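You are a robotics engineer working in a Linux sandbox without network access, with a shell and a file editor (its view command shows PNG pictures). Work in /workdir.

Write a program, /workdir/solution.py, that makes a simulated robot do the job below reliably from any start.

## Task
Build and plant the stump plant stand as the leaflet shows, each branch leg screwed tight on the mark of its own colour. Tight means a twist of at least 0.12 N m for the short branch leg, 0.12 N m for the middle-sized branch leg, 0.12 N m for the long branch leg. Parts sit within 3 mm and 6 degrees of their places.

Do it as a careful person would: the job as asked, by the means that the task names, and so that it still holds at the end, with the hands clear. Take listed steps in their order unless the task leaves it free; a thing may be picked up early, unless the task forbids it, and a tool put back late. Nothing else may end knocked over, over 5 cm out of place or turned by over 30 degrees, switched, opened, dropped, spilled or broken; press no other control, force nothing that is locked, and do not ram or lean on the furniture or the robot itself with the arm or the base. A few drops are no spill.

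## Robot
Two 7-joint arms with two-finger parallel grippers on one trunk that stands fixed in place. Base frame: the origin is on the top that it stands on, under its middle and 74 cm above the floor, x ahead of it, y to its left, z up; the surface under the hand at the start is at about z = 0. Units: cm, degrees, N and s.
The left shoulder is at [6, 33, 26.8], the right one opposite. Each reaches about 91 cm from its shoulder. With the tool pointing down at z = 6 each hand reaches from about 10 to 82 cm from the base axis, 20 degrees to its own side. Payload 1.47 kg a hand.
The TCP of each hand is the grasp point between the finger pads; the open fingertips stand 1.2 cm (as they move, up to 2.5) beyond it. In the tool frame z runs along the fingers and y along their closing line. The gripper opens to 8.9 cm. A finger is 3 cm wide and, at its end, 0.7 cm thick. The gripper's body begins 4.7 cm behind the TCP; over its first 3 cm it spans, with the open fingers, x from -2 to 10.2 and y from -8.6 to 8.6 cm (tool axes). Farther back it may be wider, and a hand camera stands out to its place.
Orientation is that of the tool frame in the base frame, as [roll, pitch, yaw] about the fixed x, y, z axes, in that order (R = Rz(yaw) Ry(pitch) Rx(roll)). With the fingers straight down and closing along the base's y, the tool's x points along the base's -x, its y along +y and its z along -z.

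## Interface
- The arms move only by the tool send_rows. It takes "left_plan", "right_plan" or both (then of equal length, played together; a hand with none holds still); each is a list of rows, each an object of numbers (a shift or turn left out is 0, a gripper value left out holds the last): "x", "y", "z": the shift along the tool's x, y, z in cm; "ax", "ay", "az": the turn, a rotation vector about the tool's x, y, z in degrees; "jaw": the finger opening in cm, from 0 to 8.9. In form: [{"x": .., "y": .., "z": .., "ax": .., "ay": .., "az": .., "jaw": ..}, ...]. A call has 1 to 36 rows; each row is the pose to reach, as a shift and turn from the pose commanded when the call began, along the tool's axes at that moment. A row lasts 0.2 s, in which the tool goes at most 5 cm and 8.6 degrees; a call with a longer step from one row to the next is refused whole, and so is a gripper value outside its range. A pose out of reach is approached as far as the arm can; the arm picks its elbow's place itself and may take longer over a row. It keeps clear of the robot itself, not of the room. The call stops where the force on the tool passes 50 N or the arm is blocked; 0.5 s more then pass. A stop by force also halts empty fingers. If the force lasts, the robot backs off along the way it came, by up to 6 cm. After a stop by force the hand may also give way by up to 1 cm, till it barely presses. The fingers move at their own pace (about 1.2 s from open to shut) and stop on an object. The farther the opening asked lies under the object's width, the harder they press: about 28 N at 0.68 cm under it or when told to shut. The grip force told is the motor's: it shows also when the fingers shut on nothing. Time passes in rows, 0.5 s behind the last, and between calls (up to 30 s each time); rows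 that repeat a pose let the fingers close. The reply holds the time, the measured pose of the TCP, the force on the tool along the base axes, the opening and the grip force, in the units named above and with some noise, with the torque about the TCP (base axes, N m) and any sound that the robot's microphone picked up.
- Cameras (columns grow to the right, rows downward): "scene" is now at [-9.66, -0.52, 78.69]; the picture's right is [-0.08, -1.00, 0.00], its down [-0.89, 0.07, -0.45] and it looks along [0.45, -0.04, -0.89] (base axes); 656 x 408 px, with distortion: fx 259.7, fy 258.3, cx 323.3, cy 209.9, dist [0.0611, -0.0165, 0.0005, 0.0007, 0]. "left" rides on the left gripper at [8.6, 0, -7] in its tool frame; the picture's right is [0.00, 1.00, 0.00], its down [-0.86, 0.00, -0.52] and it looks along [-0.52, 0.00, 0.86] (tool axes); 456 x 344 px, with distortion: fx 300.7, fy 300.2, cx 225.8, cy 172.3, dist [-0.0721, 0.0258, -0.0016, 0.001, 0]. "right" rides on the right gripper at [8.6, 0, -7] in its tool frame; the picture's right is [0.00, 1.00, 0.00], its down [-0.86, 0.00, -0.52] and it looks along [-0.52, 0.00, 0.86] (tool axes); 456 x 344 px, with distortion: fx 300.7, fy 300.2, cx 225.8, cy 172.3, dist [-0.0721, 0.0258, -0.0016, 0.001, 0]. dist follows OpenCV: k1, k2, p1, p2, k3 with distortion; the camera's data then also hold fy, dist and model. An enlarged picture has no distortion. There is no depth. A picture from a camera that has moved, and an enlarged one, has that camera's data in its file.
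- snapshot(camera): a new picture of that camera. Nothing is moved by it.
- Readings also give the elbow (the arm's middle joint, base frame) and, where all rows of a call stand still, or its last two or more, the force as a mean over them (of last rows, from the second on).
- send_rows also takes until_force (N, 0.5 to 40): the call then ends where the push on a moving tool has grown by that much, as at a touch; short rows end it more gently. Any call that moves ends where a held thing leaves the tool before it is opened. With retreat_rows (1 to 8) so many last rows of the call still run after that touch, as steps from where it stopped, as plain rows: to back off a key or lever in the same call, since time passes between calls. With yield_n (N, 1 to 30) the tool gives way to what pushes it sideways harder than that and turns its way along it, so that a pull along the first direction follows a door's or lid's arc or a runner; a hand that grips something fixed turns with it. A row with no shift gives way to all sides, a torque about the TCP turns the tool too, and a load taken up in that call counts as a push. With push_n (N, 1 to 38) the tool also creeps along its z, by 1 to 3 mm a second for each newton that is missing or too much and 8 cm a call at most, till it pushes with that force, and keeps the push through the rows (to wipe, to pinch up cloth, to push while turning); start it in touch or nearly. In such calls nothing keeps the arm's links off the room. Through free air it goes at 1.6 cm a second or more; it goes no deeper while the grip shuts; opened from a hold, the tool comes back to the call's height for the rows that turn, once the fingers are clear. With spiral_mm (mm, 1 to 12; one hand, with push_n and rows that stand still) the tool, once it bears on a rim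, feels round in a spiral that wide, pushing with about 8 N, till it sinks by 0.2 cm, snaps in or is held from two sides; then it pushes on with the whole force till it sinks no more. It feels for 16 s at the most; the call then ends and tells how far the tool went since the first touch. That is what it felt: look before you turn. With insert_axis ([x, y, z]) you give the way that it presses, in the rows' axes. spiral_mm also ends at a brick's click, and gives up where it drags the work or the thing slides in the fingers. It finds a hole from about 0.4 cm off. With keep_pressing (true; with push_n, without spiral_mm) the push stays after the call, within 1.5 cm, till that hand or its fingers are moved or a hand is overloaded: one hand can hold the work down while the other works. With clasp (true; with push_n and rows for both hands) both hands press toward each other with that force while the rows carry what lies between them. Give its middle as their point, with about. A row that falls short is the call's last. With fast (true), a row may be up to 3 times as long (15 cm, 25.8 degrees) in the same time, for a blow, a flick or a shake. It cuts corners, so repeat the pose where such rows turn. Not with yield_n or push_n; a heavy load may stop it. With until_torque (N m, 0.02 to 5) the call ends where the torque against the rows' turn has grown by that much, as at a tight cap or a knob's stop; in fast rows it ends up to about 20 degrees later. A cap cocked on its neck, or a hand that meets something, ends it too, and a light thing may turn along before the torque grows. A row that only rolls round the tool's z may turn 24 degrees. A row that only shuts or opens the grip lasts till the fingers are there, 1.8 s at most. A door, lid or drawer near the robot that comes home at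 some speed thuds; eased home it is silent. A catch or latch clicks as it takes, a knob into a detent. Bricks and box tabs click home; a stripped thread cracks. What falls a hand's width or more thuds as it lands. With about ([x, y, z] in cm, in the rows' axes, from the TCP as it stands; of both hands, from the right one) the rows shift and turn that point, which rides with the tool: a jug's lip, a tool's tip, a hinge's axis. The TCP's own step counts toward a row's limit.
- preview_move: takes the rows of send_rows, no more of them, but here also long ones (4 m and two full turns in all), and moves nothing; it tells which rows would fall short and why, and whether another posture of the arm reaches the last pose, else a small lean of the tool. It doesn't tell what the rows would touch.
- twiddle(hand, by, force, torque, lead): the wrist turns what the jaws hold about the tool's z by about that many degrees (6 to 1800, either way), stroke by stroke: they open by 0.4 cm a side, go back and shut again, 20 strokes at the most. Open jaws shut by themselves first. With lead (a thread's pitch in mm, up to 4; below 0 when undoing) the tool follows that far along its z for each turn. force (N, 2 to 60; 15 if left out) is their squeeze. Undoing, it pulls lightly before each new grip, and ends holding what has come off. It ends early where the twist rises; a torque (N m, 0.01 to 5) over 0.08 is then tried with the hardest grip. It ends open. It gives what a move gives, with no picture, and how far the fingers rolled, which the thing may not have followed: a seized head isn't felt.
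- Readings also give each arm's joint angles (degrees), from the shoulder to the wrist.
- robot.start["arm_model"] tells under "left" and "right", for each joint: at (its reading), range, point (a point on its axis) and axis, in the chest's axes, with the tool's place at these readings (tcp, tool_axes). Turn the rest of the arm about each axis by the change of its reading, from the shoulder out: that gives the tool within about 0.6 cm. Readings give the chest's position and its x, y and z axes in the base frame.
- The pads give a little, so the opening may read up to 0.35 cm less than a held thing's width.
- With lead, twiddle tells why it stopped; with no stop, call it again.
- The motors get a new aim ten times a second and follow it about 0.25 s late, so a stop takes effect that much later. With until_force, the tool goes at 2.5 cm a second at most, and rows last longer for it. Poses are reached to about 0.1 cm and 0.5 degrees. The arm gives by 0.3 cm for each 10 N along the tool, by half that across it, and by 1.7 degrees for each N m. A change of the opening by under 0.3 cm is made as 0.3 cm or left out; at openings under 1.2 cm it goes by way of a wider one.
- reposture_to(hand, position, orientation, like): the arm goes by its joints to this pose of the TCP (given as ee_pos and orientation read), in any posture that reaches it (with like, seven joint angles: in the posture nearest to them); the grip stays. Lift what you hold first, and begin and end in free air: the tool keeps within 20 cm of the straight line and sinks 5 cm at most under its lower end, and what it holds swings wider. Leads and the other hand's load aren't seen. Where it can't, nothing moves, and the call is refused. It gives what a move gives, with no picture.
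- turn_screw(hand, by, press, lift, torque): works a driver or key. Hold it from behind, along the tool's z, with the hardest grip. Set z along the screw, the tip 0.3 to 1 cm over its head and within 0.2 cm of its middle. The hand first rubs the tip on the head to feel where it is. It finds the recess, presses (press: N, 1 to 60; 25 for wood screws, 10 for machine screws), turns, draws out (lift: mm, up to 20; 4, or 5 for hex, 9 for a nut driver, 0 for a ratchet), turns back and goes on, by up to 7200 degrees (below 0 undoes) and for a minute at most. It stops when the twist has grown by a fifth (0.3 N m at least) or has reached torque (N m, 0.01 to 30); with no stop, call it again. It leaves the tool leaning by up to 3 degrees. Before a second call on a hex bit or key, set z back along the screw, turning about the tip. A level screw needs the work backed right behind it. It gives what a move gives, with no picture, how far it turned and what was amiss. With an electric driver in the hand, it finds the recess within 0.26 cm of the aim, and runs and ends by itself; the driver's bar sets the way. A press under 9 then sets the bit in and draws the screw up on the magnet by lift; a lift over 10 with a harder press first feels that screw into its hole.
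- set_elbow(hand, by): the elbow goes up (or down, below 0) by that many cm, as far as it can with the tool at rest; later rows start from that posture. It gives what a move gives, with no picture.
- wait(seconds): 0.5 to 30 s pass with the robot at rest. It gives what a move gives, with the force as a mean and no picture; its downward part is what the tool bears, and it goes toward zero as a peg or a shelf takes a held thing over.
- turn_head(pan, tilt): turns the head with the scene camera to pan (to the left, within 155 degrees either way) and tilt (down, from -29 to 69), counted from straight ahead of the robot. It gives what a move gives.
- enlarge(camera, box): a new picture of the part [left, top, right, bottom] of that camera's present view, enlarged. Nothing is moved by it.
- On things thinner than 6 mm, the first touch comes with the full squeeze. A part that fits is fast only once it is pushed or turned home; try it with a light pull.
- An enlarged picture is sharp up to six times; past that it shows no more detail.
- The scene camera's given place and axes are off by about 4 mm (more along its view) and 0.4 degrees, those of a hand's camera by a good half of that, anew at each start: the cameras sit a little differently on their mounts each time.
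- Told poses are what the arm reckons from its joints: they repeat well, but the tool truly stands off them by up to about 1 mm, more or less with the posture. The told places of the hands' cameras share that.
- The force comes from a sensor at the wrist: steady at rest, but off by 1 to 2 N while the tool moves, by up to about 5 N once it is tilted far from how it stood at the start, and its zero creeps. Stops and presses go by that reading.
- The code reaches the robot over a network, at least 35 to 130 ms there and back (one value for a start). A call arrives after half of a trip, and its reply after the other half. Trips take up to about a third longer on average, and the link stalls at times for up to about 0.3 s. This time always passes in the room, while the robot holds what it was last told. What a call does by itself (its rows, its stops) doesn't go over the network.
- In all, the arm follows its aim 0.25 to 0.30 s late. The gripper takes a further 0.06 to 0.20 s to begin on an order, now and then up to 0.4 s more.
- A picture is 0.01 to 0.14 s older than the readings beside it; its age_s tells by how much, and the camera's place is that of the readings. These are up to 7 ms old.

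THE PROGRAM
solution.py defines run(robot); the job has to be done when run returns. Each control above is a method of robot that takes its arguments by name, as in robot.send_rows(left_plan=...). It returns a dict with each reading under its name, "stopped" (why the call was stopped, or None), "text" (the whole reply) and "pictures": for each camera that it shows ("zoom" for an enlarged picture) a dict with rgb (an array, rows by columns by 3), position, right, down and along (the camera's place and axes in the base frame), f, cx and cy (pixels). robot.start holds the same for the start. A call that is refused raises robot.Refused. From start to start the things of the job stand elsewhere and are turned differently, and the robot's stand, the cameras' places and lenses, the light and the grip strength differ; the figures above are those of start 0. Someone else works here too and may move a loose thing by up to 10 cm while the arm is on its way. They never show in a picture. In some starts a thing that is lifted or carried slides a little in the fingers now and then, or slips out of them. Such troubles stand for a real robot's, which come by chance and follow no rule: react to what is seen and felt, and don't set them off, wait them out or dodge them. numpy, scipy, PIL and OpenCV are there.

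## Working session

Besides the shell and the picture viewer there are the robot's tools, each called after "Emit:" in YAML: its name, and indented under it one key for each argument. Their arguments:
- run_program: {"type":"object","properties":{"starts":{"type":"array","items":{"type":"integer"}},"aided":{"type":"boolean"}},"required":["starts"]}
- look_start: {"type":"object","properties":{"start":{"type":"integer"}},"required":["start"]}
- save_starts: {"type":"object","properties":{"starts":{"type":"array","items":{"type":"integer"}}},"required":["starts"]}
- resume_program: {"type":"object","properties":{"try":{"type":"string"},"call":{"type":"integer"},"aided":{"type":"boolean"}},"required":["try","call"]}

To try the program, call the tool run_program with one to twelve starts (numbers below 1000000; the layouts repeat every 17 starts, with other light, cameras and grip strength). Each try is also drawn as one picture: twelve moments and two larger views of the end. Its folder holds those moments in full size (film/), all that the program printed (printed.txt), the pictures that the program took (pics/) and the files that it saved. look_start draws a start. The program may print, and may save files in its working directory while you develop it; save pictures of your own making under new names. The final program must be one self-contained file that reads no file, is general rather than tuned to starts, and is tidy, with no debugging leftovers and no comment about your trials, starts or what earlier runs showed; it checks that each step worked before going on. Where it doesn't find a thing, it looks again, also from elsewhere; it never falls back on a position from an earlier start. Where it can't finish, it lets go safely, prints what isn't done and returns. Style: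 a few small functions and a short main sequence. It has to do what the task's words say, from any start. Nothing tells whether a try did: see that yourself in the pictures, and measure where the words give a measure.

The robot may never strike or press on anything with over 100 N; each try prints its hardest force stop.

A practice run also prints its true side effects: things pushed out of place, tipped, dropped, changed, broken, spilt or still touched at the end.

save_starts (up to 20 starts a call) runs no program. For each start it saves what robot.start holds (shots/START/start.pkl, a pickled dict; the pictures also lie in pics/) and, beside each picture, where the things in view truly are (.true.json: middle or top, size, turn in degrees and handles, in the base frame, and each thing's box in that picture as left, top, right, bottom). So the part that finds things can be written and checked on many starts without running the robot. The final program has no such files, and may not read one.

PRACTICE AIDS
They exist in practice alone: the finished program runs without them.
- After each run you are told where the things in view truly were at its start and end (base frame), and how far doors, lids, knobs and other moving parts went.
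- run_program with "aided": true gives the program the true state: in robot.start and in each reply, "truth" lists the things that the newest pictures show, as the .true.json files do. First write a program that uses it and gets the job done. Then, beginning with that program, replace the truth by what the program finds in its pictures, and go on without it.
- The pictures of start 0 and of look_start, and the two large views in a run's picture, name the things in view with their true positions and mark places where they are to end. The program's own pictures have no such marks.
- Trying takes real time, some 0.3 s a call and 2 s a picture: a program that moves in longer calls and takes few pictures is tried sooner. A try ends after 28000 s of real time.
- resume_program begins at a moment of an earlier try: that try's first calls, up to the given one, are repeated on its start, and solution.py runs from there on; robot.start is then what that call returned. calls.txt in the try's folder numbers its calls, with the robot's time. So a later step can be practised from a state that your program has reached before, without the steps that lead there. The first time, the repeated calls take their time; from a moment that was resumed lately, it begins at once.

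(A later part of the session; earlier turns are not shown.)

View /tmp/m.png

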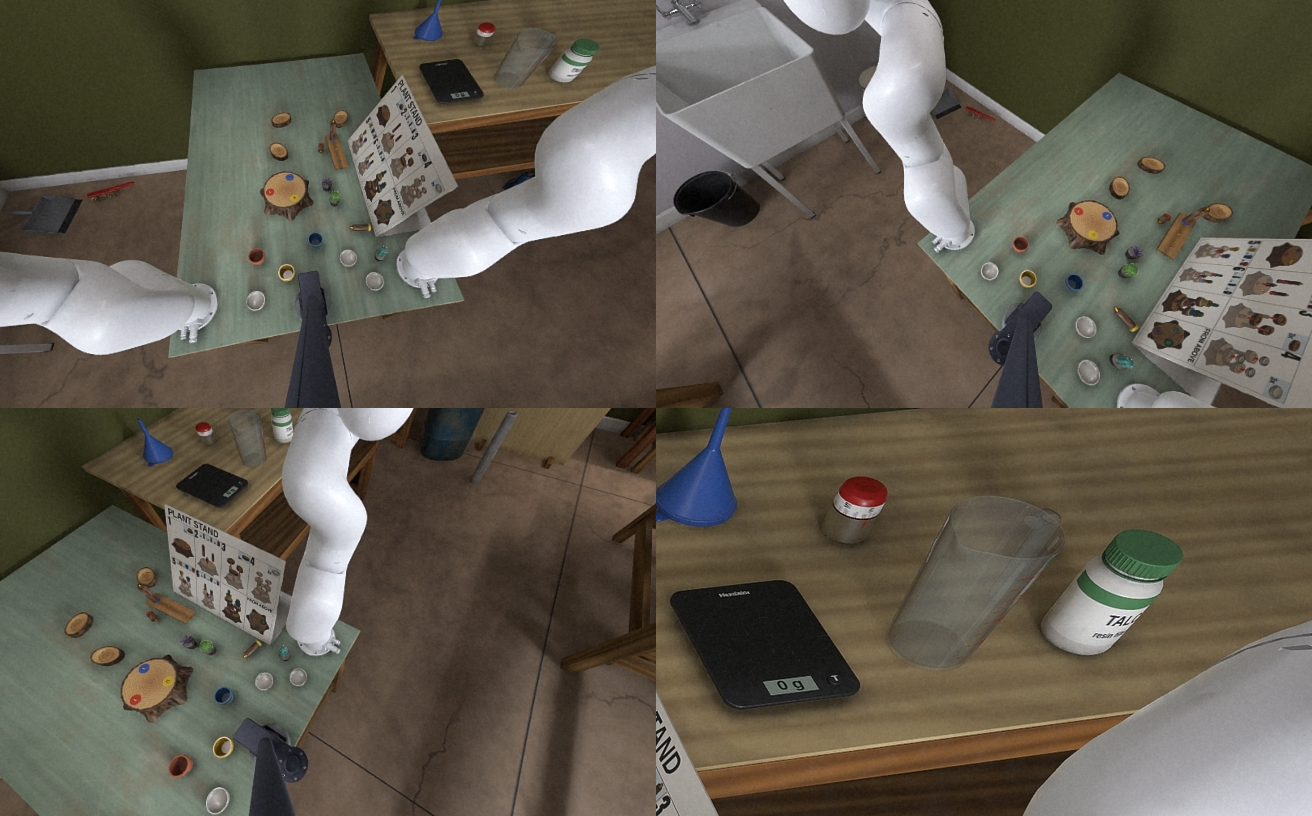

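Emit:
run_program:
  starts: [0,1,2,3,4,5,6,7]
  aided: true

```text
start 0: the program ran to its end; ended at 18 s after 23 calls; force stops 0; side effects: none; picture: runs/015_start0/film.png
truly, at the start (base frame, cm): stump foot middle [30.9, -17.6, 2.9], turned 38.0 degrees; log slice middle [13.6, 9.3, 1.0], turned 37.0 degrees; pot saucer middle [42.2, -27.9, 0.8], turned -34.0 degrees; orange thumb pot middle [65.6, -31.0, 2.1], turned 32.0 degrees; log slice middle [6.8, -10.2, 1.0], turned 103.0 degrees; pot saucer middle [50.2, -36.5, 0.8], turned -17.0 degrees; blue thumb pot middle [53.6, -28.3, 2.1], turned -59.0 degrees; barrel cactus middle [41.9, -44.9, 3.2], turned -132.0 degrees; log slice middle [21.5, -2.3, 1.0], turned 143.0 degrees; pot saucer middle [69.4, -16.1, 0.8], turned -72.0 degrees; yellow thumb pot middle [61.6, -39.6, 2.1], turned 119.0 degrees; column cactus middle [50.6, -46.3, 4.0], turned 58.0 degrees; short branch leg middle [24.6, 2.6, 1.1], turned -139.0 degrees; middle-sized branch leg middle [21.8, 14.7, 1.1], turned -20.0 degrees; long branch leg middle [25.7, 9.7, 5.9], turned -39.0 degrees; plant stand leaflet middle [52.5, 6.3, 13.3], turned -43.0 degrees
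truly, at the end (base frame, cm): stump foot middle [30.9, -17.6, 2.9], turned 38.0 degrees; log slice middle [13.6, 9.3, 1.0], turned 37.0 degrees; pot saucer middle [42.2, -27.9, 0.8], turned -34.0 degrees; orange thumb pot middle [65.6, -31.0, 2.1], turned 32.0 degrees; log slice middle [6.8, -10.2, 1.0], turned 103.0 degrees; pot saucer middle [50.2, -36.5, 0.8], turned -17.0 degrees; blue thumb pot middle [53.6, -28.3, 2.1], turned -59.0 degrees; barrel cactus middle [41.9, -44.9, 3.2], turned -132.0 degrees; log slice middle [21.5, -2.3, 1.0], turned 143.0 degrees; pot saucer middle [69.4, -16.1, 0.8], turned -72.0 degrees; yellow thumb pot middle [61.6, -39.6, 2.1], turned 119.0 degrees; column cactus middle [50.6, -46.3, 4.0], turned 58.0 degrees; short branch leg middle [24.6, 2.6, 1.1], turned -139.0 degrees; middle-sized branch leg middle [21.8, 14.7, 1.1], turned -20.0 degrees; long branch leg middle [25.7, 9.7, 5.9], turned -39.0 degrees

start 1: the program ran to its end; ended at 20 s after 23 calls; force stops 0; side effects: none; picture: runs/015_start1/film.png
truly, at the start (base frame, cm): stump foot middle [35.4, -17.3, 2.9], turned -22.0 degrees; log slice middle [27.9, 2.8, 1.0], turned -10.0 degrees; pot saucer middle [46.7, -1.2, 0.8], turned 66.0 degrees; orange thumb pot middle [56.5, -31.3, 2.1], turned -128.0 degrees; rosette succulent middle [54.5, -24.0, 2.9], turned 57.0 degrees; log slice middle [8.3, -19.6, 1.0], turned 111.0 degrees; pot saucer middle [65.0, -23.4, 0.8], turned 174.0 degrees; blue thumb pot middle [53.8, -52.3, 2.1], turned -86.0 degrees; barrel cactus middle [48.1, -32.5, 3.2], turned 165.0 degrees; log slice middle [15.8, 13.1, 1.0], turned 69.0 degrees; pot saucer middle [76.5, -31.9, 0.8], turned -138.0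 degrees; yellow thumb pot middle [66.4, -38.2, 2.1], turned -78.0 degrees; column cactus middle [57.8, -15.3, 4.0], turned -28.0 degrees; short branch leg middle [40.3, 3.6, 2.3], turned -143.0 degrees; middle-sized branch leg middle [37.7, 16.0, 1.1], turned -152.0 degrees; long branch leg middle [31.0, 14.2, 5.9], turned -45.0 degrees
truly, at the end (base frame, cm): stump foot middle [35.4, -17.3, 2.9], turned -22.0 degrees; log slice middle [27.9, 2.8, 1.0], turned -10.0 degrees; pot saucer middle [46.7, -1.2, 0.8], turned 66.0 degrees; orange thumb pot middle [56.5, -31.3, 2.1], turned -128.0 degrees; rosette succulent middle [54.5, -24.0, 2.9], turned 57.0 degrees; log slice middle [8.3, -19.6, 1.0], turned 111.0 degrees; pot saucer middle [65.0, -23.4, 0.8], turned 174.0 degrees; blue thumb pot middle [53.8, -52.3, 2.1], turned -86.0 degrees; barrel cactus middle [48.1, -32.5, 3.2], turned 165.0 degrees; log slice middle [15.8, 13.1, 1.0], turned 69.0 degrees; pot saucer middle [76.5, -31.9, 0.8], turned -138.0 degrees; yellow thumb pot middle [66.4, -38.2, 2.1], turned -78.0 degrees; column cactus middle [57.8, -15.3, 4.0], turned -28.0 degrees; short branch leg middle [40.3, 3.6, 2.3], turned -143.0 degrees; middle-sized branch leg middle [37.7, 16.0, 1.1], turned -152.0 degrees; long branch leg middle [31.0, 14.2, 5.9], turned -45.0 degrees

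start 2: the program ran to its end; ended at 18 s after 23 calls; force stops 0; side effects: none; picture: runs/015_start2/film.png
truly, at the start (base frame, cm): stump foot middle [28.1, -27.1, 2.9], turned -129.0 degrees; log slice middle [10.0, -21.2, 1.0], turned -138.0 degrees; pot saucer middle [39.3, -13.8, 0.8], turned -44.0 degrees; orange thumb pot middle [49.2, -26.2, 2.1], turned 116.0 degrees; rosette succulent middle [51.9, -53.3, 2.9], turned 3.0 degrees; log slice middle [3.0, -11.3, 1.0], turned 38.0 degrees; pot saucer middle [44.5, -34.2, 0.8], turned -79.0 degrees; blue thumb pot middle [47.7, -16.5, 2.1], turned 50.0 degrees; log slice middle [22.7, -3.9, 1.0], turned -9.0 degrees; pot saucer middle [52.6, -41.5, 0.8], turned -130.0 degrees; yellow thumb pot middle [64.6, -27.5, 2.1], turned -10.0 degrees; column cactus middle [75.1, -31.2, 4.0], turned -153.0 degrees; short branch leg middle [36.7, -7.2, 1.1], turned 142.0 degrees; middle-sized branch leg middle [13.3, 10.3, 1.1], turned -150.0 degrees; long branch leg middle [24.8, 7.5, 5.9], turned -42.0 degrees; plant stand leaflet middle [53.1, 0.1, 13.3], turned -44.0 degrees
truly, at the end (base frame, cm): stump foot middle [28.1, -27.1, 2.9], turned -129.0 degrees; log slice middle [10.0, -21.2, 1.0], turned -138.0 degrees; pot saucer middle [39.3, -13.8, 0.8], turned -44.0 degrees; orange thumb pot middle [49.2, -26.2, 2.1], turned 116.0 degrees; rosette succulent middle [51.9, -53.3, 2.9], turned 3.0 degrees; log slice middle [3.0, -11.3, 1.0], turned 38.0 degrees; pot saucer middle [44.5, -34.2, 0.8], turned -79.0 degrees; blue thumb pot middle [47.7, -16.5, 2.1], turned 50.0 degrees; log slice middle [22.7, -3.9, 1.0], turned -9.0 degrees; pot saucer middle [52.6, -41.5, 0.8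], turned -130.0 degrees; yellow thumb pot middle [64.6, -27.5, 2.1], turned -10.0 degrees; column cactus middle [75.1, -31.2, 4.0], turned -153.0 degrees; short branch leg middle [36.7, -7.2, 1.1], turned 142.0 degrees; middle-sized branch leg middle [13.3, 10.3, 1.1], turned -150.0 degrees; long branch leg middle [24.8, 7.5, 5.9], turned -42.0 degrees

start 3: the program ran to its end; ended at 18 s after 23 calls; force stops 0; side effects: none; picture: runs/015_start3/film.png
truly, at the start (base frame, cm): stump foot middle [37.0, -22.6, 2.9], turned 34.0 degrees; log slice middle [25.7, -7.4, 1.0], turned 36.0 degrees; pot saucer middle [66.4, -27.3, 0.8], turned -98.0 degrees; orange thumb pot middle [79.2, -27.9, 2.1], turned -45.0 degrees; rosette succulent middle [60.4, -21.8, 2.9], turned -22.0 degrees; log slice middle [16.9, 0.8, 1.0], turned -39.0 degrees; pot saucer middle [56.3, -28.9, 0.8], turned 123.0 degrees; blue thumb pot middle [46.1, -7.5, 2.1], turned -169.0 degrees; barrel cactus middle [73.2, -35.3, 3.2], turned -159.0 degrees; log slice middle [25.0, 7.7, 1.0], turned -74.0 degrees; pot saucer middle [52.6, -45.7, 0.8], turned 155.0 degrees; yellow thumb pot middle [78.3, -18.2, 2.1], turned 24.0 degrees; column cactus middle [55.7, -10.6, 4.0], turned 174.0 degrees; short branch leg middle [40.3, 3.6, 2.3], turned -174.0 degrees; middle-sized branch leg middle [35.4, 19.6, 1.1], turned -172.0 degrees; long branch leg middle [31.0, 14.2, 5.9], turned -45.0 degrees
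truly, at the end (base frame, cm): stump foot middle [37.0, -22.6, 2.9], turned 34.0 degrees; log slice middle [25.7, -7.4, 1.0], turned 36.0 degrees; pot saucer middle [66.4, -27.3, 0.8], turned -98.0 degrees; orange thumb pot middle [79.2, -27.9, 2.1], turned -45.0 degrees; rosette succulent middle [60.4, -21.8, 2.9], turned -22.0 degrees; log slice middle [16.9, 0.8, 1.0], turned -39.0 degrees; pot saucer middle [56.3, -28.9, 0.8], turned 123.0 degrees; blue thumb pot middle [46.1, -7.5, 2.1], turned -169.0 degrees; barrel cactus middle [73.2, -35.3, 3.2], turned -159.0 degrees; log slice middle [25.0, 7.7, 1.0], turned -74.0 degrees; pot saucer middle [52.6, -45.7, 0.8], turned 155.0 degrees; yellow thumb pot middle [78.3, -18.2, 2.1], turned 24.0 degrees; column cactus middle [55.7, -10.6, 4.0], turned 174.0 degrees; short branch leg middle [40.3, 3.6, 2.3], turned -174.0 degrees; middle-sized branch leg middle [35.4, 19.6, 1.1], turned -172.0 degrees; long branch leg middle [31.0, 14.2, 5.9], turned -45.0 degrees

start 4: the program ran to its end; ended at 18 s after 23 calls; force stops 0; side effects: none; picture: runs/015_start4/film.png
truly, at the start (base frame, cm): stump foot middle [44.4, -1.5, 2.9], turned 0.0 degrees; log slice middle [27.7, -1.4, 1.0], turned 27.0 degrees; pot saucer middle [50.0, -15.2, 0.8], turned 12.0 degrees; orange thumb pot middle [78.2, 6.1, 2.1], turned -8.0 degrees; rosette succulent middle [57.8, 11.8, 2.9], turned -173.0 degrees; log slice middle [11.3, -9.0, 1.0], turned -43.0 degrees; pot saucer middle [71.6, -6.2, 0.8], turned -18.0 degrees; blue thumb pot middle [64.9, 16.1, 2.1], turned -30.0 degrees; barrel cactus middle [74.7, 25.6, 3.2], turned -18.0 degrees; log slice middle [8.7, 20.1, 1.0], turned -95.0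 degrees; pot saucer middle [80.0, -10.5, 0.8], turned -23.0 degrees; yellow thumb pot middle [59.1, -2.5, 2.1], turned -2.0 degrees; column cactus middle [65.7, 7.0, 4.0], turned -171.0 degrees; short branch leg middle [15.6, 10.9, 1.1], turned 120.0 degrees; middle-sized branch leg middle [43.5, 10.3, 1.1], turned -45.0 degrees; long branch leg middle [23.8, 14.3, 5.9], turned -4.0 degrees
truly, at the end (base frame, cm): stump foot middle [44.4, -1.5, 2.9], turned 0.0 degrees; log slice middle [27.7, -1.4, 1.0], turned 27.0 degrees; pot saucer middle [50.0, -15.2, 0.8], turned 12.0 degrees; orange thumb pot middle [78.2, 6.1, 2.1], turned -8.0 degrees; rosette succulent middle [57.8, 11.8, 2.9], turned -173.0 degrees; log slice middle [11.3, -9.0, 1.0], turned -43.0 degrees; pot saucer middle [71.6, -6.2, 0.8], turned -18.0 degrees; blue thumb pot middle [64.9, 16.1, 2.1], turned -30.0 degrees; barrel cactus middle [74.7, 25.6, 3.2], turned -18.0 degrees; pot saucer middle [80.0, -10.5, 0.8], turned -23.0 degrees; yellow thumb pot middle [59.1, -2.5, 2.1], turned -2.0 degrees; column cactus middle [65.7, 7.0, 4.0], turned -171.0 degrees; short branch leg middle [15.6, 10.9, 1.1], turned 120.0 degrees; middle-sized branch leg middle [43.5, 10.3, 1.1], turned -45.0 degrees; long branch leg middle [23.8, 14.3, 5.9], turned -4.0 degrees

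start 5: the program ran to its end; ended at 19 s after 23 calls; force stops 0; side effects: none; picture: runs/015_start5/film.png
truly, at the start (base frame, cm): stump foot middle [27.3, -11.8, 2.9], turned -93.0 degrees; log slice middle [34.8, 5.1, 1.0], turned 6.0 degrees; pot saucer middle [27.7, -28.9, 0.8], turned 15.0 degrees; orange thumb pot middle [54.8, -41.6, 2.1], turned 70.0 degrees; rosette succulent middle [42.4, -15.5, 2.9], turned -64.0 degrees; log slice middle [22.9, 22.5, 1.0], turned 17.0 degrees; pot saucer middle [24.8, -39.8, 0.8], turned -132.0 degrees; blue thumb pot middle [46.2, -43.4, 2.1], turned 159.0 degrees; log slice middle [34.6, 19.0, 1.0], turned -40.0 degrees; pot saucer middle [37.7, -31.0, 0.8], turned -78.0 degrees; yellow thumb pot middle [43.6, -23.0, 2.1], turned 123.0 degrees; column cactus middle [41.6, -5.2, 4.0], turned 16.0 degrees; short branch leg middle [32.6, 27.1, 1.1], turned 172.0 degrees; middle-sized branch leg middle [21.0, 13.8, 1.1], turned -154.0 degrees; long branch leg middle [45.6, 23.7, 5.9], turned -86.0 degrees; plant stand leaflet middle [61.6, -6.8, 13.3], turned -90.0 degrees
truly, at the end (base frame, cm): stump foot middle [27.3, -11.8, 2.9], turned -93.0 degrees; log slice middle [34.8, 5.1, 1.0], turned 6.0 degrees; pot saucer middle [27.7, -28.9, 0.8], turned 15.0 degrees; orange thumb pot middle [54.8, -41.6, 2.1], turned 70.0 degrees; rosette succulent middle [42.4, -15.5, 2.9], turned -64.0 degrees; log slice middle [22.9, 22.5, 1.0], turned 17.0 degrees; pot saucer middle [24.8, -39.8, 0.8], turned -132.0 degrees; blue thumb pot middle [46.2, -43.4, 2.1], turned 159.0 degrees; log slice middle [34.6, 19.0, 1.0], turned -40.0 degrees; pot saucer middle [37.7, -31.0, 0.8], turned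 -78.0 degrees; yellow thumb pot middle [43.6, -23.0, 2.1], turned 123.0 degrees; column cactus middle [41.6, -5.2, 4.0], turned 16.0 degrees; short branch leg middle [32.6, 27.1, 1.1], turned 172.0 degrees; middle-sized branch leg middle [21.0, 13.8, 1.1], turned -154.0 degrees; long branch leg middle [45.6, 23.7, 5.9], turned -86.0 degrees

start 6: the program ran to its end; ended at 20 s after 23 calls; force stops 0; side effects: none; picture: runs/015_start6/film.png
truly, at the start (base frame, cm): stump foot middle [26.0, -36.2, 2.9], turned -89.0 degrees; log slice middle [16.9, -17.6, 1.0], turned 71.0 degrees; pot saucer middle [53.9, -62.2, 0.8], turned -51.0 degrees; orange thumb pot middle [37.1, -60.0, 2.1], turned -134.0 degrees; rosette succulent middle [44.6, -49.1, 2.9], turned 119.0 degrees; log slice middle [21.2, 1.3, 1.0], turned 67.0 degrees; pot saucer middle [22.6, -62.8, 0.8], turned -89.0 degrees; blue thumb pot middle [16.7, -54.1, 2.1], turned 3.0 degrees; barrel cactus middle [41.1, -40.4, 3.2], turned 78.0 degrees; log slice middle [36.0, -13.4, 1.0], turned -84.0 degrees; pot saucer middle [32.8, -70.6, 0.8], turned 90.0 degrees; yellow thumb pot middle [5.8, -51.0, 2.1], turned 73.0 degrees; column cactus middle [45.7, -30.7, 4.0], turned -96.0 degrees; short branch leg middle [27.4, -16.5, 1.1], turned 84.0 degrees; middle-sized branch leg middle [39.2, -4.9, 1.1], turned -166.0 degrees; long branch leg middle [46.9, -6.6, 5.9], turned -89.0 degrees
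truly, at the end (base frame, cm): stump foot middle [26.0, -36.2, 2.9], turned -89.0 degrees; log slice middle [16.9, -17.6, 1.0], turned 71.0 degrees; pot saucer middle [53.9, -62.2, 0.8], turned -51.0 degrees; rosette succulent middle [44.6, -49.1, 2.9], turned 119.0 degrees; log slice middle [21.2, 1.3, 1.0], turned 67.0 degrees; barrel cactus middle [41.1, -40.4, 3.2], turned 78.0 degrees; log slice middle [36.0, -13.4, 1.0], turned -84.0 degrees; yellow thumb pot middle [5.8, -51.0, 2.1], turned 73.0 degrees; column cactus middle [45.7, -30.7, 4.0], turned -96.0 degrees; short branch leg middle [27.4, -16.5, 1.1], turned 84.0 degrees; middle-sized branch leg middle [39.2, -4.9, 1.1], turned -166.0 degrees; long branch leg middle [46.9, -6.6, 5.9], turned -89.0 degrees

start 7: the program ran to its end; ended at 19 s after 23 calls; force stops 0; side effects: none; picture: runs/015_start7/film.png
truly, at the start (base frame, cm): stump foot middle [27.9, -21.1, 2.9], turned -132.0 degrees; log slice middle [18.0, -5.8, 1.0], turned -25.0 degrees; pot saucer middle [41.3, -48.6, 0.8], turned -2.0 degrees; orange thumb pot middle [67.1, -16.5, 2.1], turned -158.0 degrees; rosette succulent middle [74.9, -22.3, 2.9], turned 1.0 degrees; log slice middle [16.3, 10.0, 1.0], turned 140.0 degrees; pot saucer middle [62.9, -34.1, 0.8], turned -113.0 degrees; blue thumb pot middle [34.5, -39.0, 2.1], turned -30.0 degrees; barrel cactus middle [49.0, -17.0, 3.2], turned 148.0 degrees; log slice middle [8.7, -16.0, 1.0], turned -56.0 degrees; pot saucer middle [44.3, -34.2, 0.8], turned -94.0 degrees; yellow thumb pot middle [56.7, -27.1, 2.1], turned 89.0 degrees; column cactus middle [53.3, -37.8, 4.0], turned -113.0 degrees; short branch leg middle [41.0, -11.1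, 1.1], turned 71.0 degrees; middle-sized branch leg middle [36.9, -0.5, 1.1], turned 163.0 degrees; long branch leg middle [23.1, 16.6, 5.9], turned -44.0 degrees
truly, at the end (base frame, cm): stump foot middle [27.9, -21.1, 2.9], turned -132.0 degrees; log slice middle [18.0, -5.8, 1.0], turned -25.0 degrees; pot saucer middle [41.3, -48.6, 0.8], turned -2.0 degrees; orange thumb pot middle [67.1, -16.5, 2.1], turned -158.0 degrees; rosette succulent middle [74.9, -22.3, 2.9], turned 1.0 degrees; log slice middle [16.3, 10.0, 1.0], turned 140.0 degrees; pot saucer middle [62.9, -34.1, 0.8], turned -113.0 degrees; blue thumb pot middle [34.5, -39.0, 2.1], turned -30.0 degrees; barrel cactus middle [49.0, -17.0, 3.2], turned 148.0 degrees; log slice middle [8.7, -16.0, 1.0], turned -56.0 degrees; pot saucer middle [44.3, -34.2, 0.8], turned -94.0 degrees; yellow thumb pot middle [56.7, -27.1, 2.1], turned 89.0 degrees; column cactus middle [53.3, -37.8, 4.0], turned -113.0 degrees; short branch leg middle [41.0, -11.1, 1.1], turned 71.0 degrees; middle-sized branch leg middle [36.9, -0.5, 1.1], turned 163.0 degrees; long branch leg middle [23.1, 16.6, 5.9], turned -44.0 degrees
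```

Emit:
run_program:
  starts: [9,10,11,12,13,14,15,16]
  aided: true

```text
start 9: the program ran to its end; ended at 18 s after 23 calls; force stops 0; side effects: none; picture: runs/016_start9/film.png
truly, at the start (base frame, cm): stump foot middle [35.9, -20.8, 2.9], turned -53.0 degrees; log slice middle [20.0, -14.1, 1.0], turned 47.0 degrees; pot saucer middle [44.5, -37.1, 0.8], turned -53.0 degrees; orange thumb pot middle [55.2, -13.2, 2.1], turned -145.0 degrees; rosette succulent middle [52.5, -33.5, 2.9], turned -11.0 degrees; log slice middle [10.3, -8.5, 1.0], turned 85.0 degrees; pot saucer middle [47.8, -9.0, 0.8], turned 86.0 degrees; blue thumb pot middle [78.6, -24.8, 2.1], turned -22.0 degrees; barrel cactus middle [53.5, -41.9, 3.2], turned 54.0 degrees; log slice middle [39.4, 27.9, 1.0], turned 159.0 degrees; pot saucer middle [68.9, -33.6, 0.8], turned -34.0 degrees; yellow thumb pot middle [57.5, -25.5, 2.1], turned -172.0 degrees; column cactus middle [59.8, -39.1, 4.0], turned -129.0 degrees; short branch leg middle [11.6, 2.2, 1.1], turned -20.0 degrees; middle-sized branch leg middle [17.8, 8.7, 1.1], turned -119.0 degrees; long branch leg middle [33.2, 5.8, 5.9], turned -46.0 degrees
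truly, at the end (base frame, cm): stump foot middle [35.9, -20.8, 2.9], turned -53.0 degrees; log slice middle [20.0, -14.1, 1.0], turned 47.0 degrees; pot saucer middle [44.5, -37.1, 0.8], turned -53.0 degrees; orange thumb pot middle [55.2, -13.2, 2.1], turned -145.0 degrees; rosette succulent middle [52.5, -33.5, 2.9], turned -11.0 degrees; log slice middle [10.3, -8.5, 1.0], turned 85.0 degrees; pot saucer middle [47.8, -9.0, 0.8], turned 86.0 degrees; blue thumb pot middle [78.6, -24.8, 2.1], turned -22.0 degrees; barrel cactus middle [53.5, -41.9, 3.2], turned 54.0 degrees; log slice middle [39.4, 27.9, 1.0], turned 159.0 degrees; pot saucer middle [68.9, -33.6, 0.8], turned -34.0 degrees; yellow thumb pot middle [57.5, -25.5, 2.1], turned -172.0 degrees; column cactus middle [59.8, -39.1, 4.0], turned -129.0 degrees; short branch leg middle [11.6, 2.2, 1.1], turned -20.0 degrees; middle-sized branch leg middle [17.8, 8.7, 1.1], turned -119.0 degrees; long branch leg middle [33.2, 5.8, 5.9], turned -46.0 degrees

start 10: the program ran to its end; ended at 18 s after 23 calls; force stops 0; side effects: none; picture: runs/016_start10/film.png
truly, at the start (base frame, cm): stump foot middle [39.5, -7.2, 2.9], turned -93.0 degrees; log slice middle [58.3, 13.5, 1.0], turned -135.0 degrees; pot saucer middle [73.8, -7.8, 0.8], turned -174.0 degrees; orange thumb pot middle [74.3, 30.3, 2.1], turned -19.0 degrees; rosette succulent middle [55.9, 1.8, 2.9], turned -46.0 degrees; log slice middle [7.8, 11.9, 1.0], turned 163.0 degrees; pot saucer middle [67.2, 1.2, 0.8], turned 112.0 degrees; blue thumb pot middle [60.6, -10.2, 2.1], turned 9.0 degrees; barrel cactus middle [80.4, -3.0, 3.2], turned 80.0 degrees; log slice middle [21.0, -16.7, 1.0], turned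 -100.0 degrees; pot saucer middle [70.3, 9.9, 0.8], turned 70.0 degrees; yellow thumb pot middle [79.3, 4.7, 2.1], turned 109.0 degrees; column cactus middle [68.4, 17.9, 4.0], turned -170.0 degrees; short branch leg middle [17.3, 2.2, 1.1], turned 82.0 degrees; middle-sized branch leg middle [30.0, 15.5, 2.3], turned -23.0 degrees; long branch leg middle [24.4, 17.5, 5.9], turned 4.0 degrees
truly, at the end (base frame, cm): stump foot middle [39.5, -7.2, 2.9], turned -93.0 degrees; log slice middle [58.3, 13.5, 1.0], turned -135.0 degrees; pot saucer middle [73.8, -7.8, 0.8], turned -174.0 degrees; orange thumb pot middle [74.3, 30.3, 2.1], turned -19.0 degrees; rosette succulent middle [55.9, 1.8, 2.9], turned -46.0 degrees; log slice middle [7.8, 11.9, 1.0], turned 163.0 degrees; pot saucer middle [67.2, 1.2, 0.8], turned 112.0 degrees; blue thumb pot middle [60.6, -10.2, 2.1], turned 9.0 degrees; barrel cactus middle [80.4, -3.0, 3.2], turned 80.0 degrees; log slice middle [21.0, -16.7, 1.0], turned -100.0 degrees; pot saucer middle [70.3, 9.9, 0.8], turned 70.0 degrees; yellow thumb pot middle [79.3, 4.7, 2.1], turned 109.0 degrees; column cactus middle [68.4, 17.9, 4.0], turned -170.0 degrees; short branch leg middle [17.3, 2.2, 1.1], turned 82.0 degrees; middle-sized branch leg middle [30.0, 15.5, 2.3], turned -23.0 degrees; long branch leg middle [24.4, 17.5, 5.9], turned 4.0 degrees

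start 11: the program ran to its end; ended at 20 s after 23 calls; force stops 0; side effects: none; picture: runs/016_start11/film.png
truly, at the start (base frame, cm): stump foot middle [22.4, -18.3, 2.9], turned -84.0 degrees; log slice middle [13.9, -0.9, 1.0], turned 36.0 degrees; pot saucer middle [39.8, -21.7, 0.8], turned -146.0 degrees; orange thumb pot middle [19.2, -34.6, 2.1], turned -117.0 degrees; rosette succulent middle [43.2, -46.8, 2.9], turned 9.0 degrees; log slice middle [22.8, 11.4, 1.0], turned 65.0 degrees; barrel cactus middle [34.3, -49.3, 3.2], turned 48.0 degrees; log slice middle [33.1, 1.1, 1.0], turned -95.0 degrees; yellow thumb pot middle [26.9, -44.1, 2.1], turned -1.0 degrees; column cactus middle [36.1, -34.1, 4.0], turned 54.0 degrees; short branch leg middle [44.3, -8.5, 1.1], turned 171.0 degrees; middle-sized branch leg middle [38.5, -28.9, 1.1], turned 65.0 degrees; long branch leg middle [42.5, 11.4, 5.9], turned -95.0 degrees; plant stand leaflet middle [58.0, -19.5, 13.3], turned -90.0 degrees; peg strip middle [42.0, 5.4, 1.1], turned -95.0 degrees
truly, at the end (base frame, cm): stump foot middle [22.4, -18.3, 2.9], turned -84.0 degrees; log slice middle [13.9, -0.9, 1.0], turned 36.0 degrees; pot saucer middle [39.8, -21.7, 0.8], turned -146.0 degrees; orange thumb pot middle [19.2, -34.6, 2.1], turned -117.0 degrees; rosette succulent middle [43.2, -46.8, 2.9], turned 9.0 degrees; log slice middle [22.8, 11.4, 1.0], turned 65.0 degrees; barrel cactus middle [34.3, -49.3, 3.2], turned 48.0 degrees; log slice middle [33.1, 1.1, 1.0], turned -95.0 degrees; yellow thumb pot middle [26.9, -44.1, 2.1], turned -1.0 degrees; column cactus middle [36.1, -34.1, 4.0], turned 54.0 degrees; short branch leg middle [44.3, -8.5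, 1.1], turned 171.0 degrees; middle-sized branch leg middle [38.5, -28.9, 1.1], turned 65.0 degrees; long branch leg middle [42.5, 11.4, 5.9], turned -95.0 degrees

start 12: the program ran to its end; ended at 19 s after 23 calls; force stops 0; side effects: none; picture: runs/016_start12/film.png
truly, at the start (base frame, cm): stump foot middle [43.8, 4.7, 2.9], turned 90.0 degrees; log slice middle [30.6, -12.3, 1.0], turned 93.0 degrees; pot saucer middle [75.4, -21.1, 0.8], turned -56.0 degrees; orange thumb pot middle [82.6, 7.5, 2.1], turned -173.0 degrees; rosette succulent middle [56.5, 11.1, 2.9], turned 6.0 degrees; log slice middle [18.9, -8.5, 1.0], turned -126.0 degrees; pot saucer middle [72.2, 24.3, 0.8], turned -114.0 degrees; blue thumb pot middle [73.1, -1.2, 2.1], turned 32.0 degrees; barrel cactus middle [69.2, 7.1, 3.2], turned -4.0 degrees; log slice middle [7.1, 20.3, 1.0], turned -103.0 degrees; pot saucer middle [55.1, -18.7, 0.8], turned -135.0 degrees; yellow thumb pot middle [68.4, 14.0, 2.1], turned -85.0 degrees; column cactus middle [52.0, -10.8, 4.0], turned 33.0 degrees; short branch leg middle [45.7, 19.4, 1.1], turned 114.0 degrees; middle-sized branch leg middle [9.7, 12.6, 1.1], turned 148.0 degrees; long branch leg middle [18.3, 17.1, 5.9], turned -18.0 degrees
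truly, at the end (base frame, cm): stump foot middle [43.8, 4.7, 2.9], turned 90.0 degrees; log slice middle [30.6, -12.3, 1.0], turned 93.0 degrees; pot saucer middle [75.4, -21.1, 0.8], turned -56.0 degrees; orange thumb pot middle [82.6, 7.5, 2.1], turned -173.0 degrees; rosette succulent middle [56.5, 11.1, 2.9], turned 6.0 degrees; log slice middle [18.9, -8.5, 1.0], turned -126.0 degrees; pot saucer middle [72.2, 24.3, 0.8], turned -114.0 degrees; blue thumb pot middle [73.1, -1.2, 2.1], turned 32.0 degrees; barrel cactus middle [69.2, 7.1, 3.2], turned -4.0 degrees; log slice middle [7.1, 20.3, 1.0], turned -103.0 degrees; pot saucer middle [55.1, -18.7, 0.8], turned -135.0 degrees; yellow thumb pot middle [68.4, 14.0, 2.1], turned -85.0 degrees; column cactus middle [52.0, -10.8, 4.0], turned 33.0 degrees; short branch leg middle [45.7, 19.4, 1.1], turned 114.0 degrees; middle-sized branch leg middle [9.7, 12.6, 1.1], turned 148.0 degrees; long branch leg middle [18.3, 17.1, 5.9], turned -18.0 degrees

start 13: the program ran to its end; ended at 21 s after 23 calls; force stops 0; side effects: none; picture: runs/016_start13/film.png
truly, at the start (base frame, cm): stump foot middle [42.2, -7.9, 2.9], turned 20.0 degrees; log slice middle [10.3, 8.9, 1.0], turned -172.0 degrees; pot saucer middle [63.1, -17.7, 0.8], turned -9.0 degrees; orange thumb pot middle [84.9, -1.5, 2.1], turned -22.0 degrees; rosette succulent middle [77.8, -4.6, 2.9], turned 172.0 degrees; log slice middle [9.0, -11.8, 1.0], turned -24.0 degrees; pot saucer middle [61.3, -9.9, 0.8], turned -176.0 degrees; blue thumb pot middle [44.6, 17.5, 2.1], turned -98.0 degrees; barrel cactus middle [63.1, 12.4, 3.2], turned 9.0 degrees; log slice middle [21.0, 3.6, 1.0], turned -10.0 degrees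; pot saucer middle [73.8, 26.9, 0.8], turned 118.0 degrees; yellow thumb pot middle [69.5, -0.8, 2.1], turned -57.0 degrees; column cactus middle [58.7, 1.2, 4.0], turned -106.0 degrees; short branch leg middle [39.3, 10.7, 1.1], turned -81.0 degrees; middle-sized branch leg middle [22.8, -4.5, 1.1], turned 26.0 degrees; long branch leg middle [19.6, 16.6, 5.9], turned -4.0 degrees
truly, at the end (base frame, cm): stump foot middle [42.2, -7.9, 2.9], turned 20.0 degrees; log slice middle [10.3, 8.9, 1.0], turned -172.0 degrees; pot saucer middle [63.1, -17.7, 0.8], turned -9.0 degrees; orange thumb pot middle [84.9, -1.5, 2.1], turned -22.0 degrees; rosette succulent middle [77.8, -4.6, 2.9], turned 172.0 degrees; log slice middle [9.0, -11.8, 1.0], turned -24.0 degrees; pot saucer middle [61.3, -9.9, 0.8], turned -176.0 degrees; blue thumb pot middle [44.6, 17.5, 2.1], turned -98.0 degrees; barrel cactus middle [63.1, 12.4, 3.2], turned 9.0 degrees; log slice middle [21.0, 3.6, 1.0], turned -10.0 degrees; pot saucer middle [73.8, 26.9, 0.8], turned 118.0 degrees; yellow thumb pot middle [69.5, -0.8, 2.1], turned -57.0 degrees; column cactus middle [58.7, 1.2, 4.0], turned -106.0 degrees; short branch leg middle [39.3, 10.7, 1.1], turned -81.0 degrees; middle-sized branch leg middle [22.8, -4.5, 1.1], turned 26.0 degrees; long branch leg middle [19.6, 16.6, 5.9], turned -4.0 degrees

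start 14: the program ran to its end; ended at 18 s after 23 calls; force stops 0; side effects: none; picture: runs/016_start14/film.png
truly, at the start (base frame, cm): stump foot middle [32.4, -22.6, 2.9], turned 56.0 degrees; log slice middle [28.5, -3.8, 1.0], turned 38.0 degrees; pot saucer middle [41.7, -35.9, 0.8], turned 104.0 degrees; orange thumb pot middle [69.3, -34.4, 2.1], turned 5.0 degrees; rosette succulent middle [50.5, -44.6, 2.9], turned -3.0 degrees; log slice middle [10.8, -16.8, 1.0], turned 77.0 degrees; pot saucer middle [75.4, -13.3, 0.8], turned 22.0 degrees; blue thumb pot middle [52.8, -28.2, 2.1], turned -51.0 degrees; barrel cactus middle [56.6, -21.1, 3.2], turned 25.0 degrees; log slice middle [23.3, 11.1, 1.0], turned 141.0 degrees; pot saucer middle [64.2, -41.1, 0.8], turned -163.0 degrees; yellow thumb pot middle [51.6, -13.3, 2.1], turned 153.0 degrees; column cactus middle [40.8, -2.2, 4.0], turned 111.0 degrees; short branch leg middle [34.4, 20.0, 1.1], turned -141.0 degrees; middle-sized branch leg middle [16.8, 3.0, 1.1], turned 58.0 degrees; long branch leg middle [31.0, 14.2, 5.9], turned -45.0 degrees
truly, at the end (base frame, cm): stump foot middle [32.4, -22.6, 2.9], turned 56.0 degrees; log slice middle [28.5, -3.8, 1.0], turned 38.0 degrees; pot saucer middle [41.7, -35.9, 0.8], turned 104.0 degrees; orange thumb pot middle [69.3, -34.4, 2.1], turned 5.0 degrees; rosette succulent middle [50.5, -44.6, 2.9], turned -3.0 degrees; log slice middle [10.8, -16.8, 1.0], turned 77.0 degrees; pot saucer middle [75.4, -13.3, 0.8], turned 22.0 degrees; blue thumb pot middle [52.8, -28.2, 2.1], turned -51.0 degrees; barrel cactus middle [56.6, -21.1, 3.2], turned 25.0 degrees; log slice middle [23.3, 11.1, 1.0], turned 141.0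 degrees; pot saucer middle [64.2, -41.1, 0.8], turned -163.0 degrees; yellow thumb pot middle [51.6, -13.3, 2.1], turned 153.0 degrees; column cactus middle [40.8, -2.2, 4.0], turned 111.0 degrees; short branch leg middle [34.4, 20.0, 1.1], turned -141.0 degrees; middle-sized branch leg middle [16.8, 3.0, 1.1], turned 58.0 degrees; long branch leg middle [31.0, 14.2, 5.9], turned -45.0 degrees

start 15: the program ran to its end; ended at 19 s after 23 calls; force stops 0; side effects: none; picture: runs/016_start15/film.png
truly, at the start (base frame, cm): stump foot middle [26.9, -33.5, 2.9], turned -129.0 degrees; log slice middle [46.8, -28.9, 1.0], turned -85.0 degrees; pot saucer middle [47.4, -39.1, 0.8], turned -45.0 degrees; orange thumb pot middle [27.2, -58.5, 2.1], turned -151.0 degrees; rosette succulent middle [41.0, -52.6, 2.9], turned -26.0 degrees; log slice middle [6.0, -19.7, 1.0], turned -148.0 degrees; pot saucer middle [11.2, -52.8, 0.8], turned 124.0 degrees; blue thumb pot middle [50.7, -62.6, 2.1], turned 52.0 degrees; barrel cactus middle [14.9, -61.2, 3.2], turned -103.0 degrees; log slice middle [35.9, -8.8, 1.0], turned 35.0 degrees; pot saucer middle [38.7, -60.1, 0.8], turned 106.0 degrees; yellow thumb pot middle [52.9, -72.9, 2.1], turned 132.0 degrees; column cactus middle [42.2, -72.1, 4.0], turned -137.0 degrees; short branch leg middle [26.2, -8.0, 1.1], turned -166.0 degrees; middle-sized branch leg middle [44.6, 0.6, 1.1], turned -167.0 degrees; long branch leg middle [47.0, -6.9, 5.9], turned -90.0 degrees
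truly, at the end (base frame, cm): stump foot middle [26.9, -33.5, 2.9], turned -129.0 degrees; log slice middle [46.8, -28.9, 1.0], turned -85.0 degrees; pot saucer middle [47.4, -39.1, 0.8], turned -45.0 degrees; rosette succulent middle [41.0, -52.6, 2.9], turned -26.0 degrees; log slice middle [6.0, -19.7, 1.0], turned -148.0 degrees; blue thumb pot middle [50.7, -62.6, 2.1], turned 52.0 degrees; barrel cactus middle [14.9, -61.2, 3.2], turned -103.0 degrees; log slice middle [35.9, -8.8, 1.0], turned 35.0 degrees; short branch leg middle [26.2, -8.0, 1.1], turned -166.0 degrees; middle-sized branch leg middle [44.6, 0.6, 1.1], turned -167.0 degrees; long branch leg middle [47.0, -6.9, 5.9], turned -90.0 degrees

start 16: the program ran to its end; ended at 19 s after 23 calls; force stops 0; side effects: none; picture: runs/016_start16/film.png
truly, at the start (base frame, cm): stump foot middle [28.0, -29.6, 2.9], turned -51.0 degrees; log slice middle [10.1, -21.6, 1.0], turned -82.0 degrees; pot saucer middle [48.5, -17.6, 0.8], turned 30.0 degrees; orange thumb pot middle [62.5, -40.5, 2.1], turned -166.0 degrees; rosette succulent middle [48.5, -31.0, 2.9], turned 84.0 degrees; log slice middle [7.2, -8.7, 1.0], turned 50.0 degrees; pot saucer middle [70.5, -34.4, 0.8], turned -178.0 degrees; blue thumb pot middle [67.7, -23.9, 2.1], turned 110.0 degrees; log slice middle [36.5, -11.9, 1.0], turned -68.0 degrees; pot saucer middle [42.5, -52.2, 0.8], turned 93.0 degrees; yellow thumb pot middle [41.9, -21.8, 2.1], turned 126.0 degrees; column cactus middle [41.9, -41.1, 4.0], turned -8.0 degrees; short branch leg middle [20.6, 12.0, 1.1], turned 112.0 degrees; middle-sized branch leg middle [10.3, 7.8, 1.1], turned 103.0 degrees; long branch leg middle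 [16.3, 1.4, 5.9], turned -24.0 degrees; plant stand leaflet middle [52.6, -0.3, 13.3], turned -46.0 degrees
truly, at the end (base frame, cm): stump foot middle [28.0, -29.6, 2.9], turned -51.0 degrees; log slice middle [10.1, -21.6, 1.0], turned -82.0 degrees; pot saucer middle [48.5, -17.6, 0.8], turned 30.0 degrees; orange thumb pot middle [62.5, -40.5, 2.1], turned -166.0 degrees; rosette succulent middle [48.5, -31.0, 2.9], turned 84.0 degrees; log slice middle [7.2, -8.7, 1.0], turned 50.0 degrees; pot saucer middle [70.5, -34.4, 0.8], turned -178.0 degrees; blue thumb pot middle [67.7, -23.9, 2.1], turned 110.0 degrees; barrel cactus middle [30.9, -50.3, 3.2], turned -133.0 degrees; log slice middle [36.5, -11.9, 1.0], turned -68.0 degrees; pot saucer middle [42.5, -52.2, 0.8], turned 93.0 degrees; yellow thumb pot middle [41.9, -21.8, 2.1], turned 126.0 degrees; column cactus middle [41.9, -41.1, 4.0], turned -8.0 degrees; short branch leg middle [20.6, 12.0, 1.1], turned 112.0 degrees; middle-sized branch leg middle [10.3, 7.8, 1.1], turned 103.0 degrees; long branch leg middle [16.3, 1.4, 5.9], turned -24.0 degrees
```

```bash
cd /workdir && mkdir -p data && for d in runs/014_* runs/015_* runs/016_*; do s=${d##*start}; cp $d/survey.pkl data/survey$s.pkl; done; grep -l -E "refused|stopped" runs/01[456]_*/log.txt
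python3 -c "
import pickle,cv2,numpy as np
ims=[]
for s in range(17):
    st,o=pickle.load(open(f'data/survey{s}.pkl','rb'))
    im=np.ascontiguousarray(cv2.resize(o['wide'][0]['rgb'],(492,306),interpolation=cv2.INTER_AREA)); cv2.putText(im,str(s),(5,25),0,.8,(255,0,255),2); ims.append(im)
ims=[im for i,im in enumerate(ims) if i!=8]
M=np.vstack([np.hstack(ims[i:i+4]) for i in range(0,16,4)])
cv2.imwrite('/tmp/m.png',M[...,::-1])
"
```

```text
runs/016_start10/log.txt
runs/016_start12/log.txt
```

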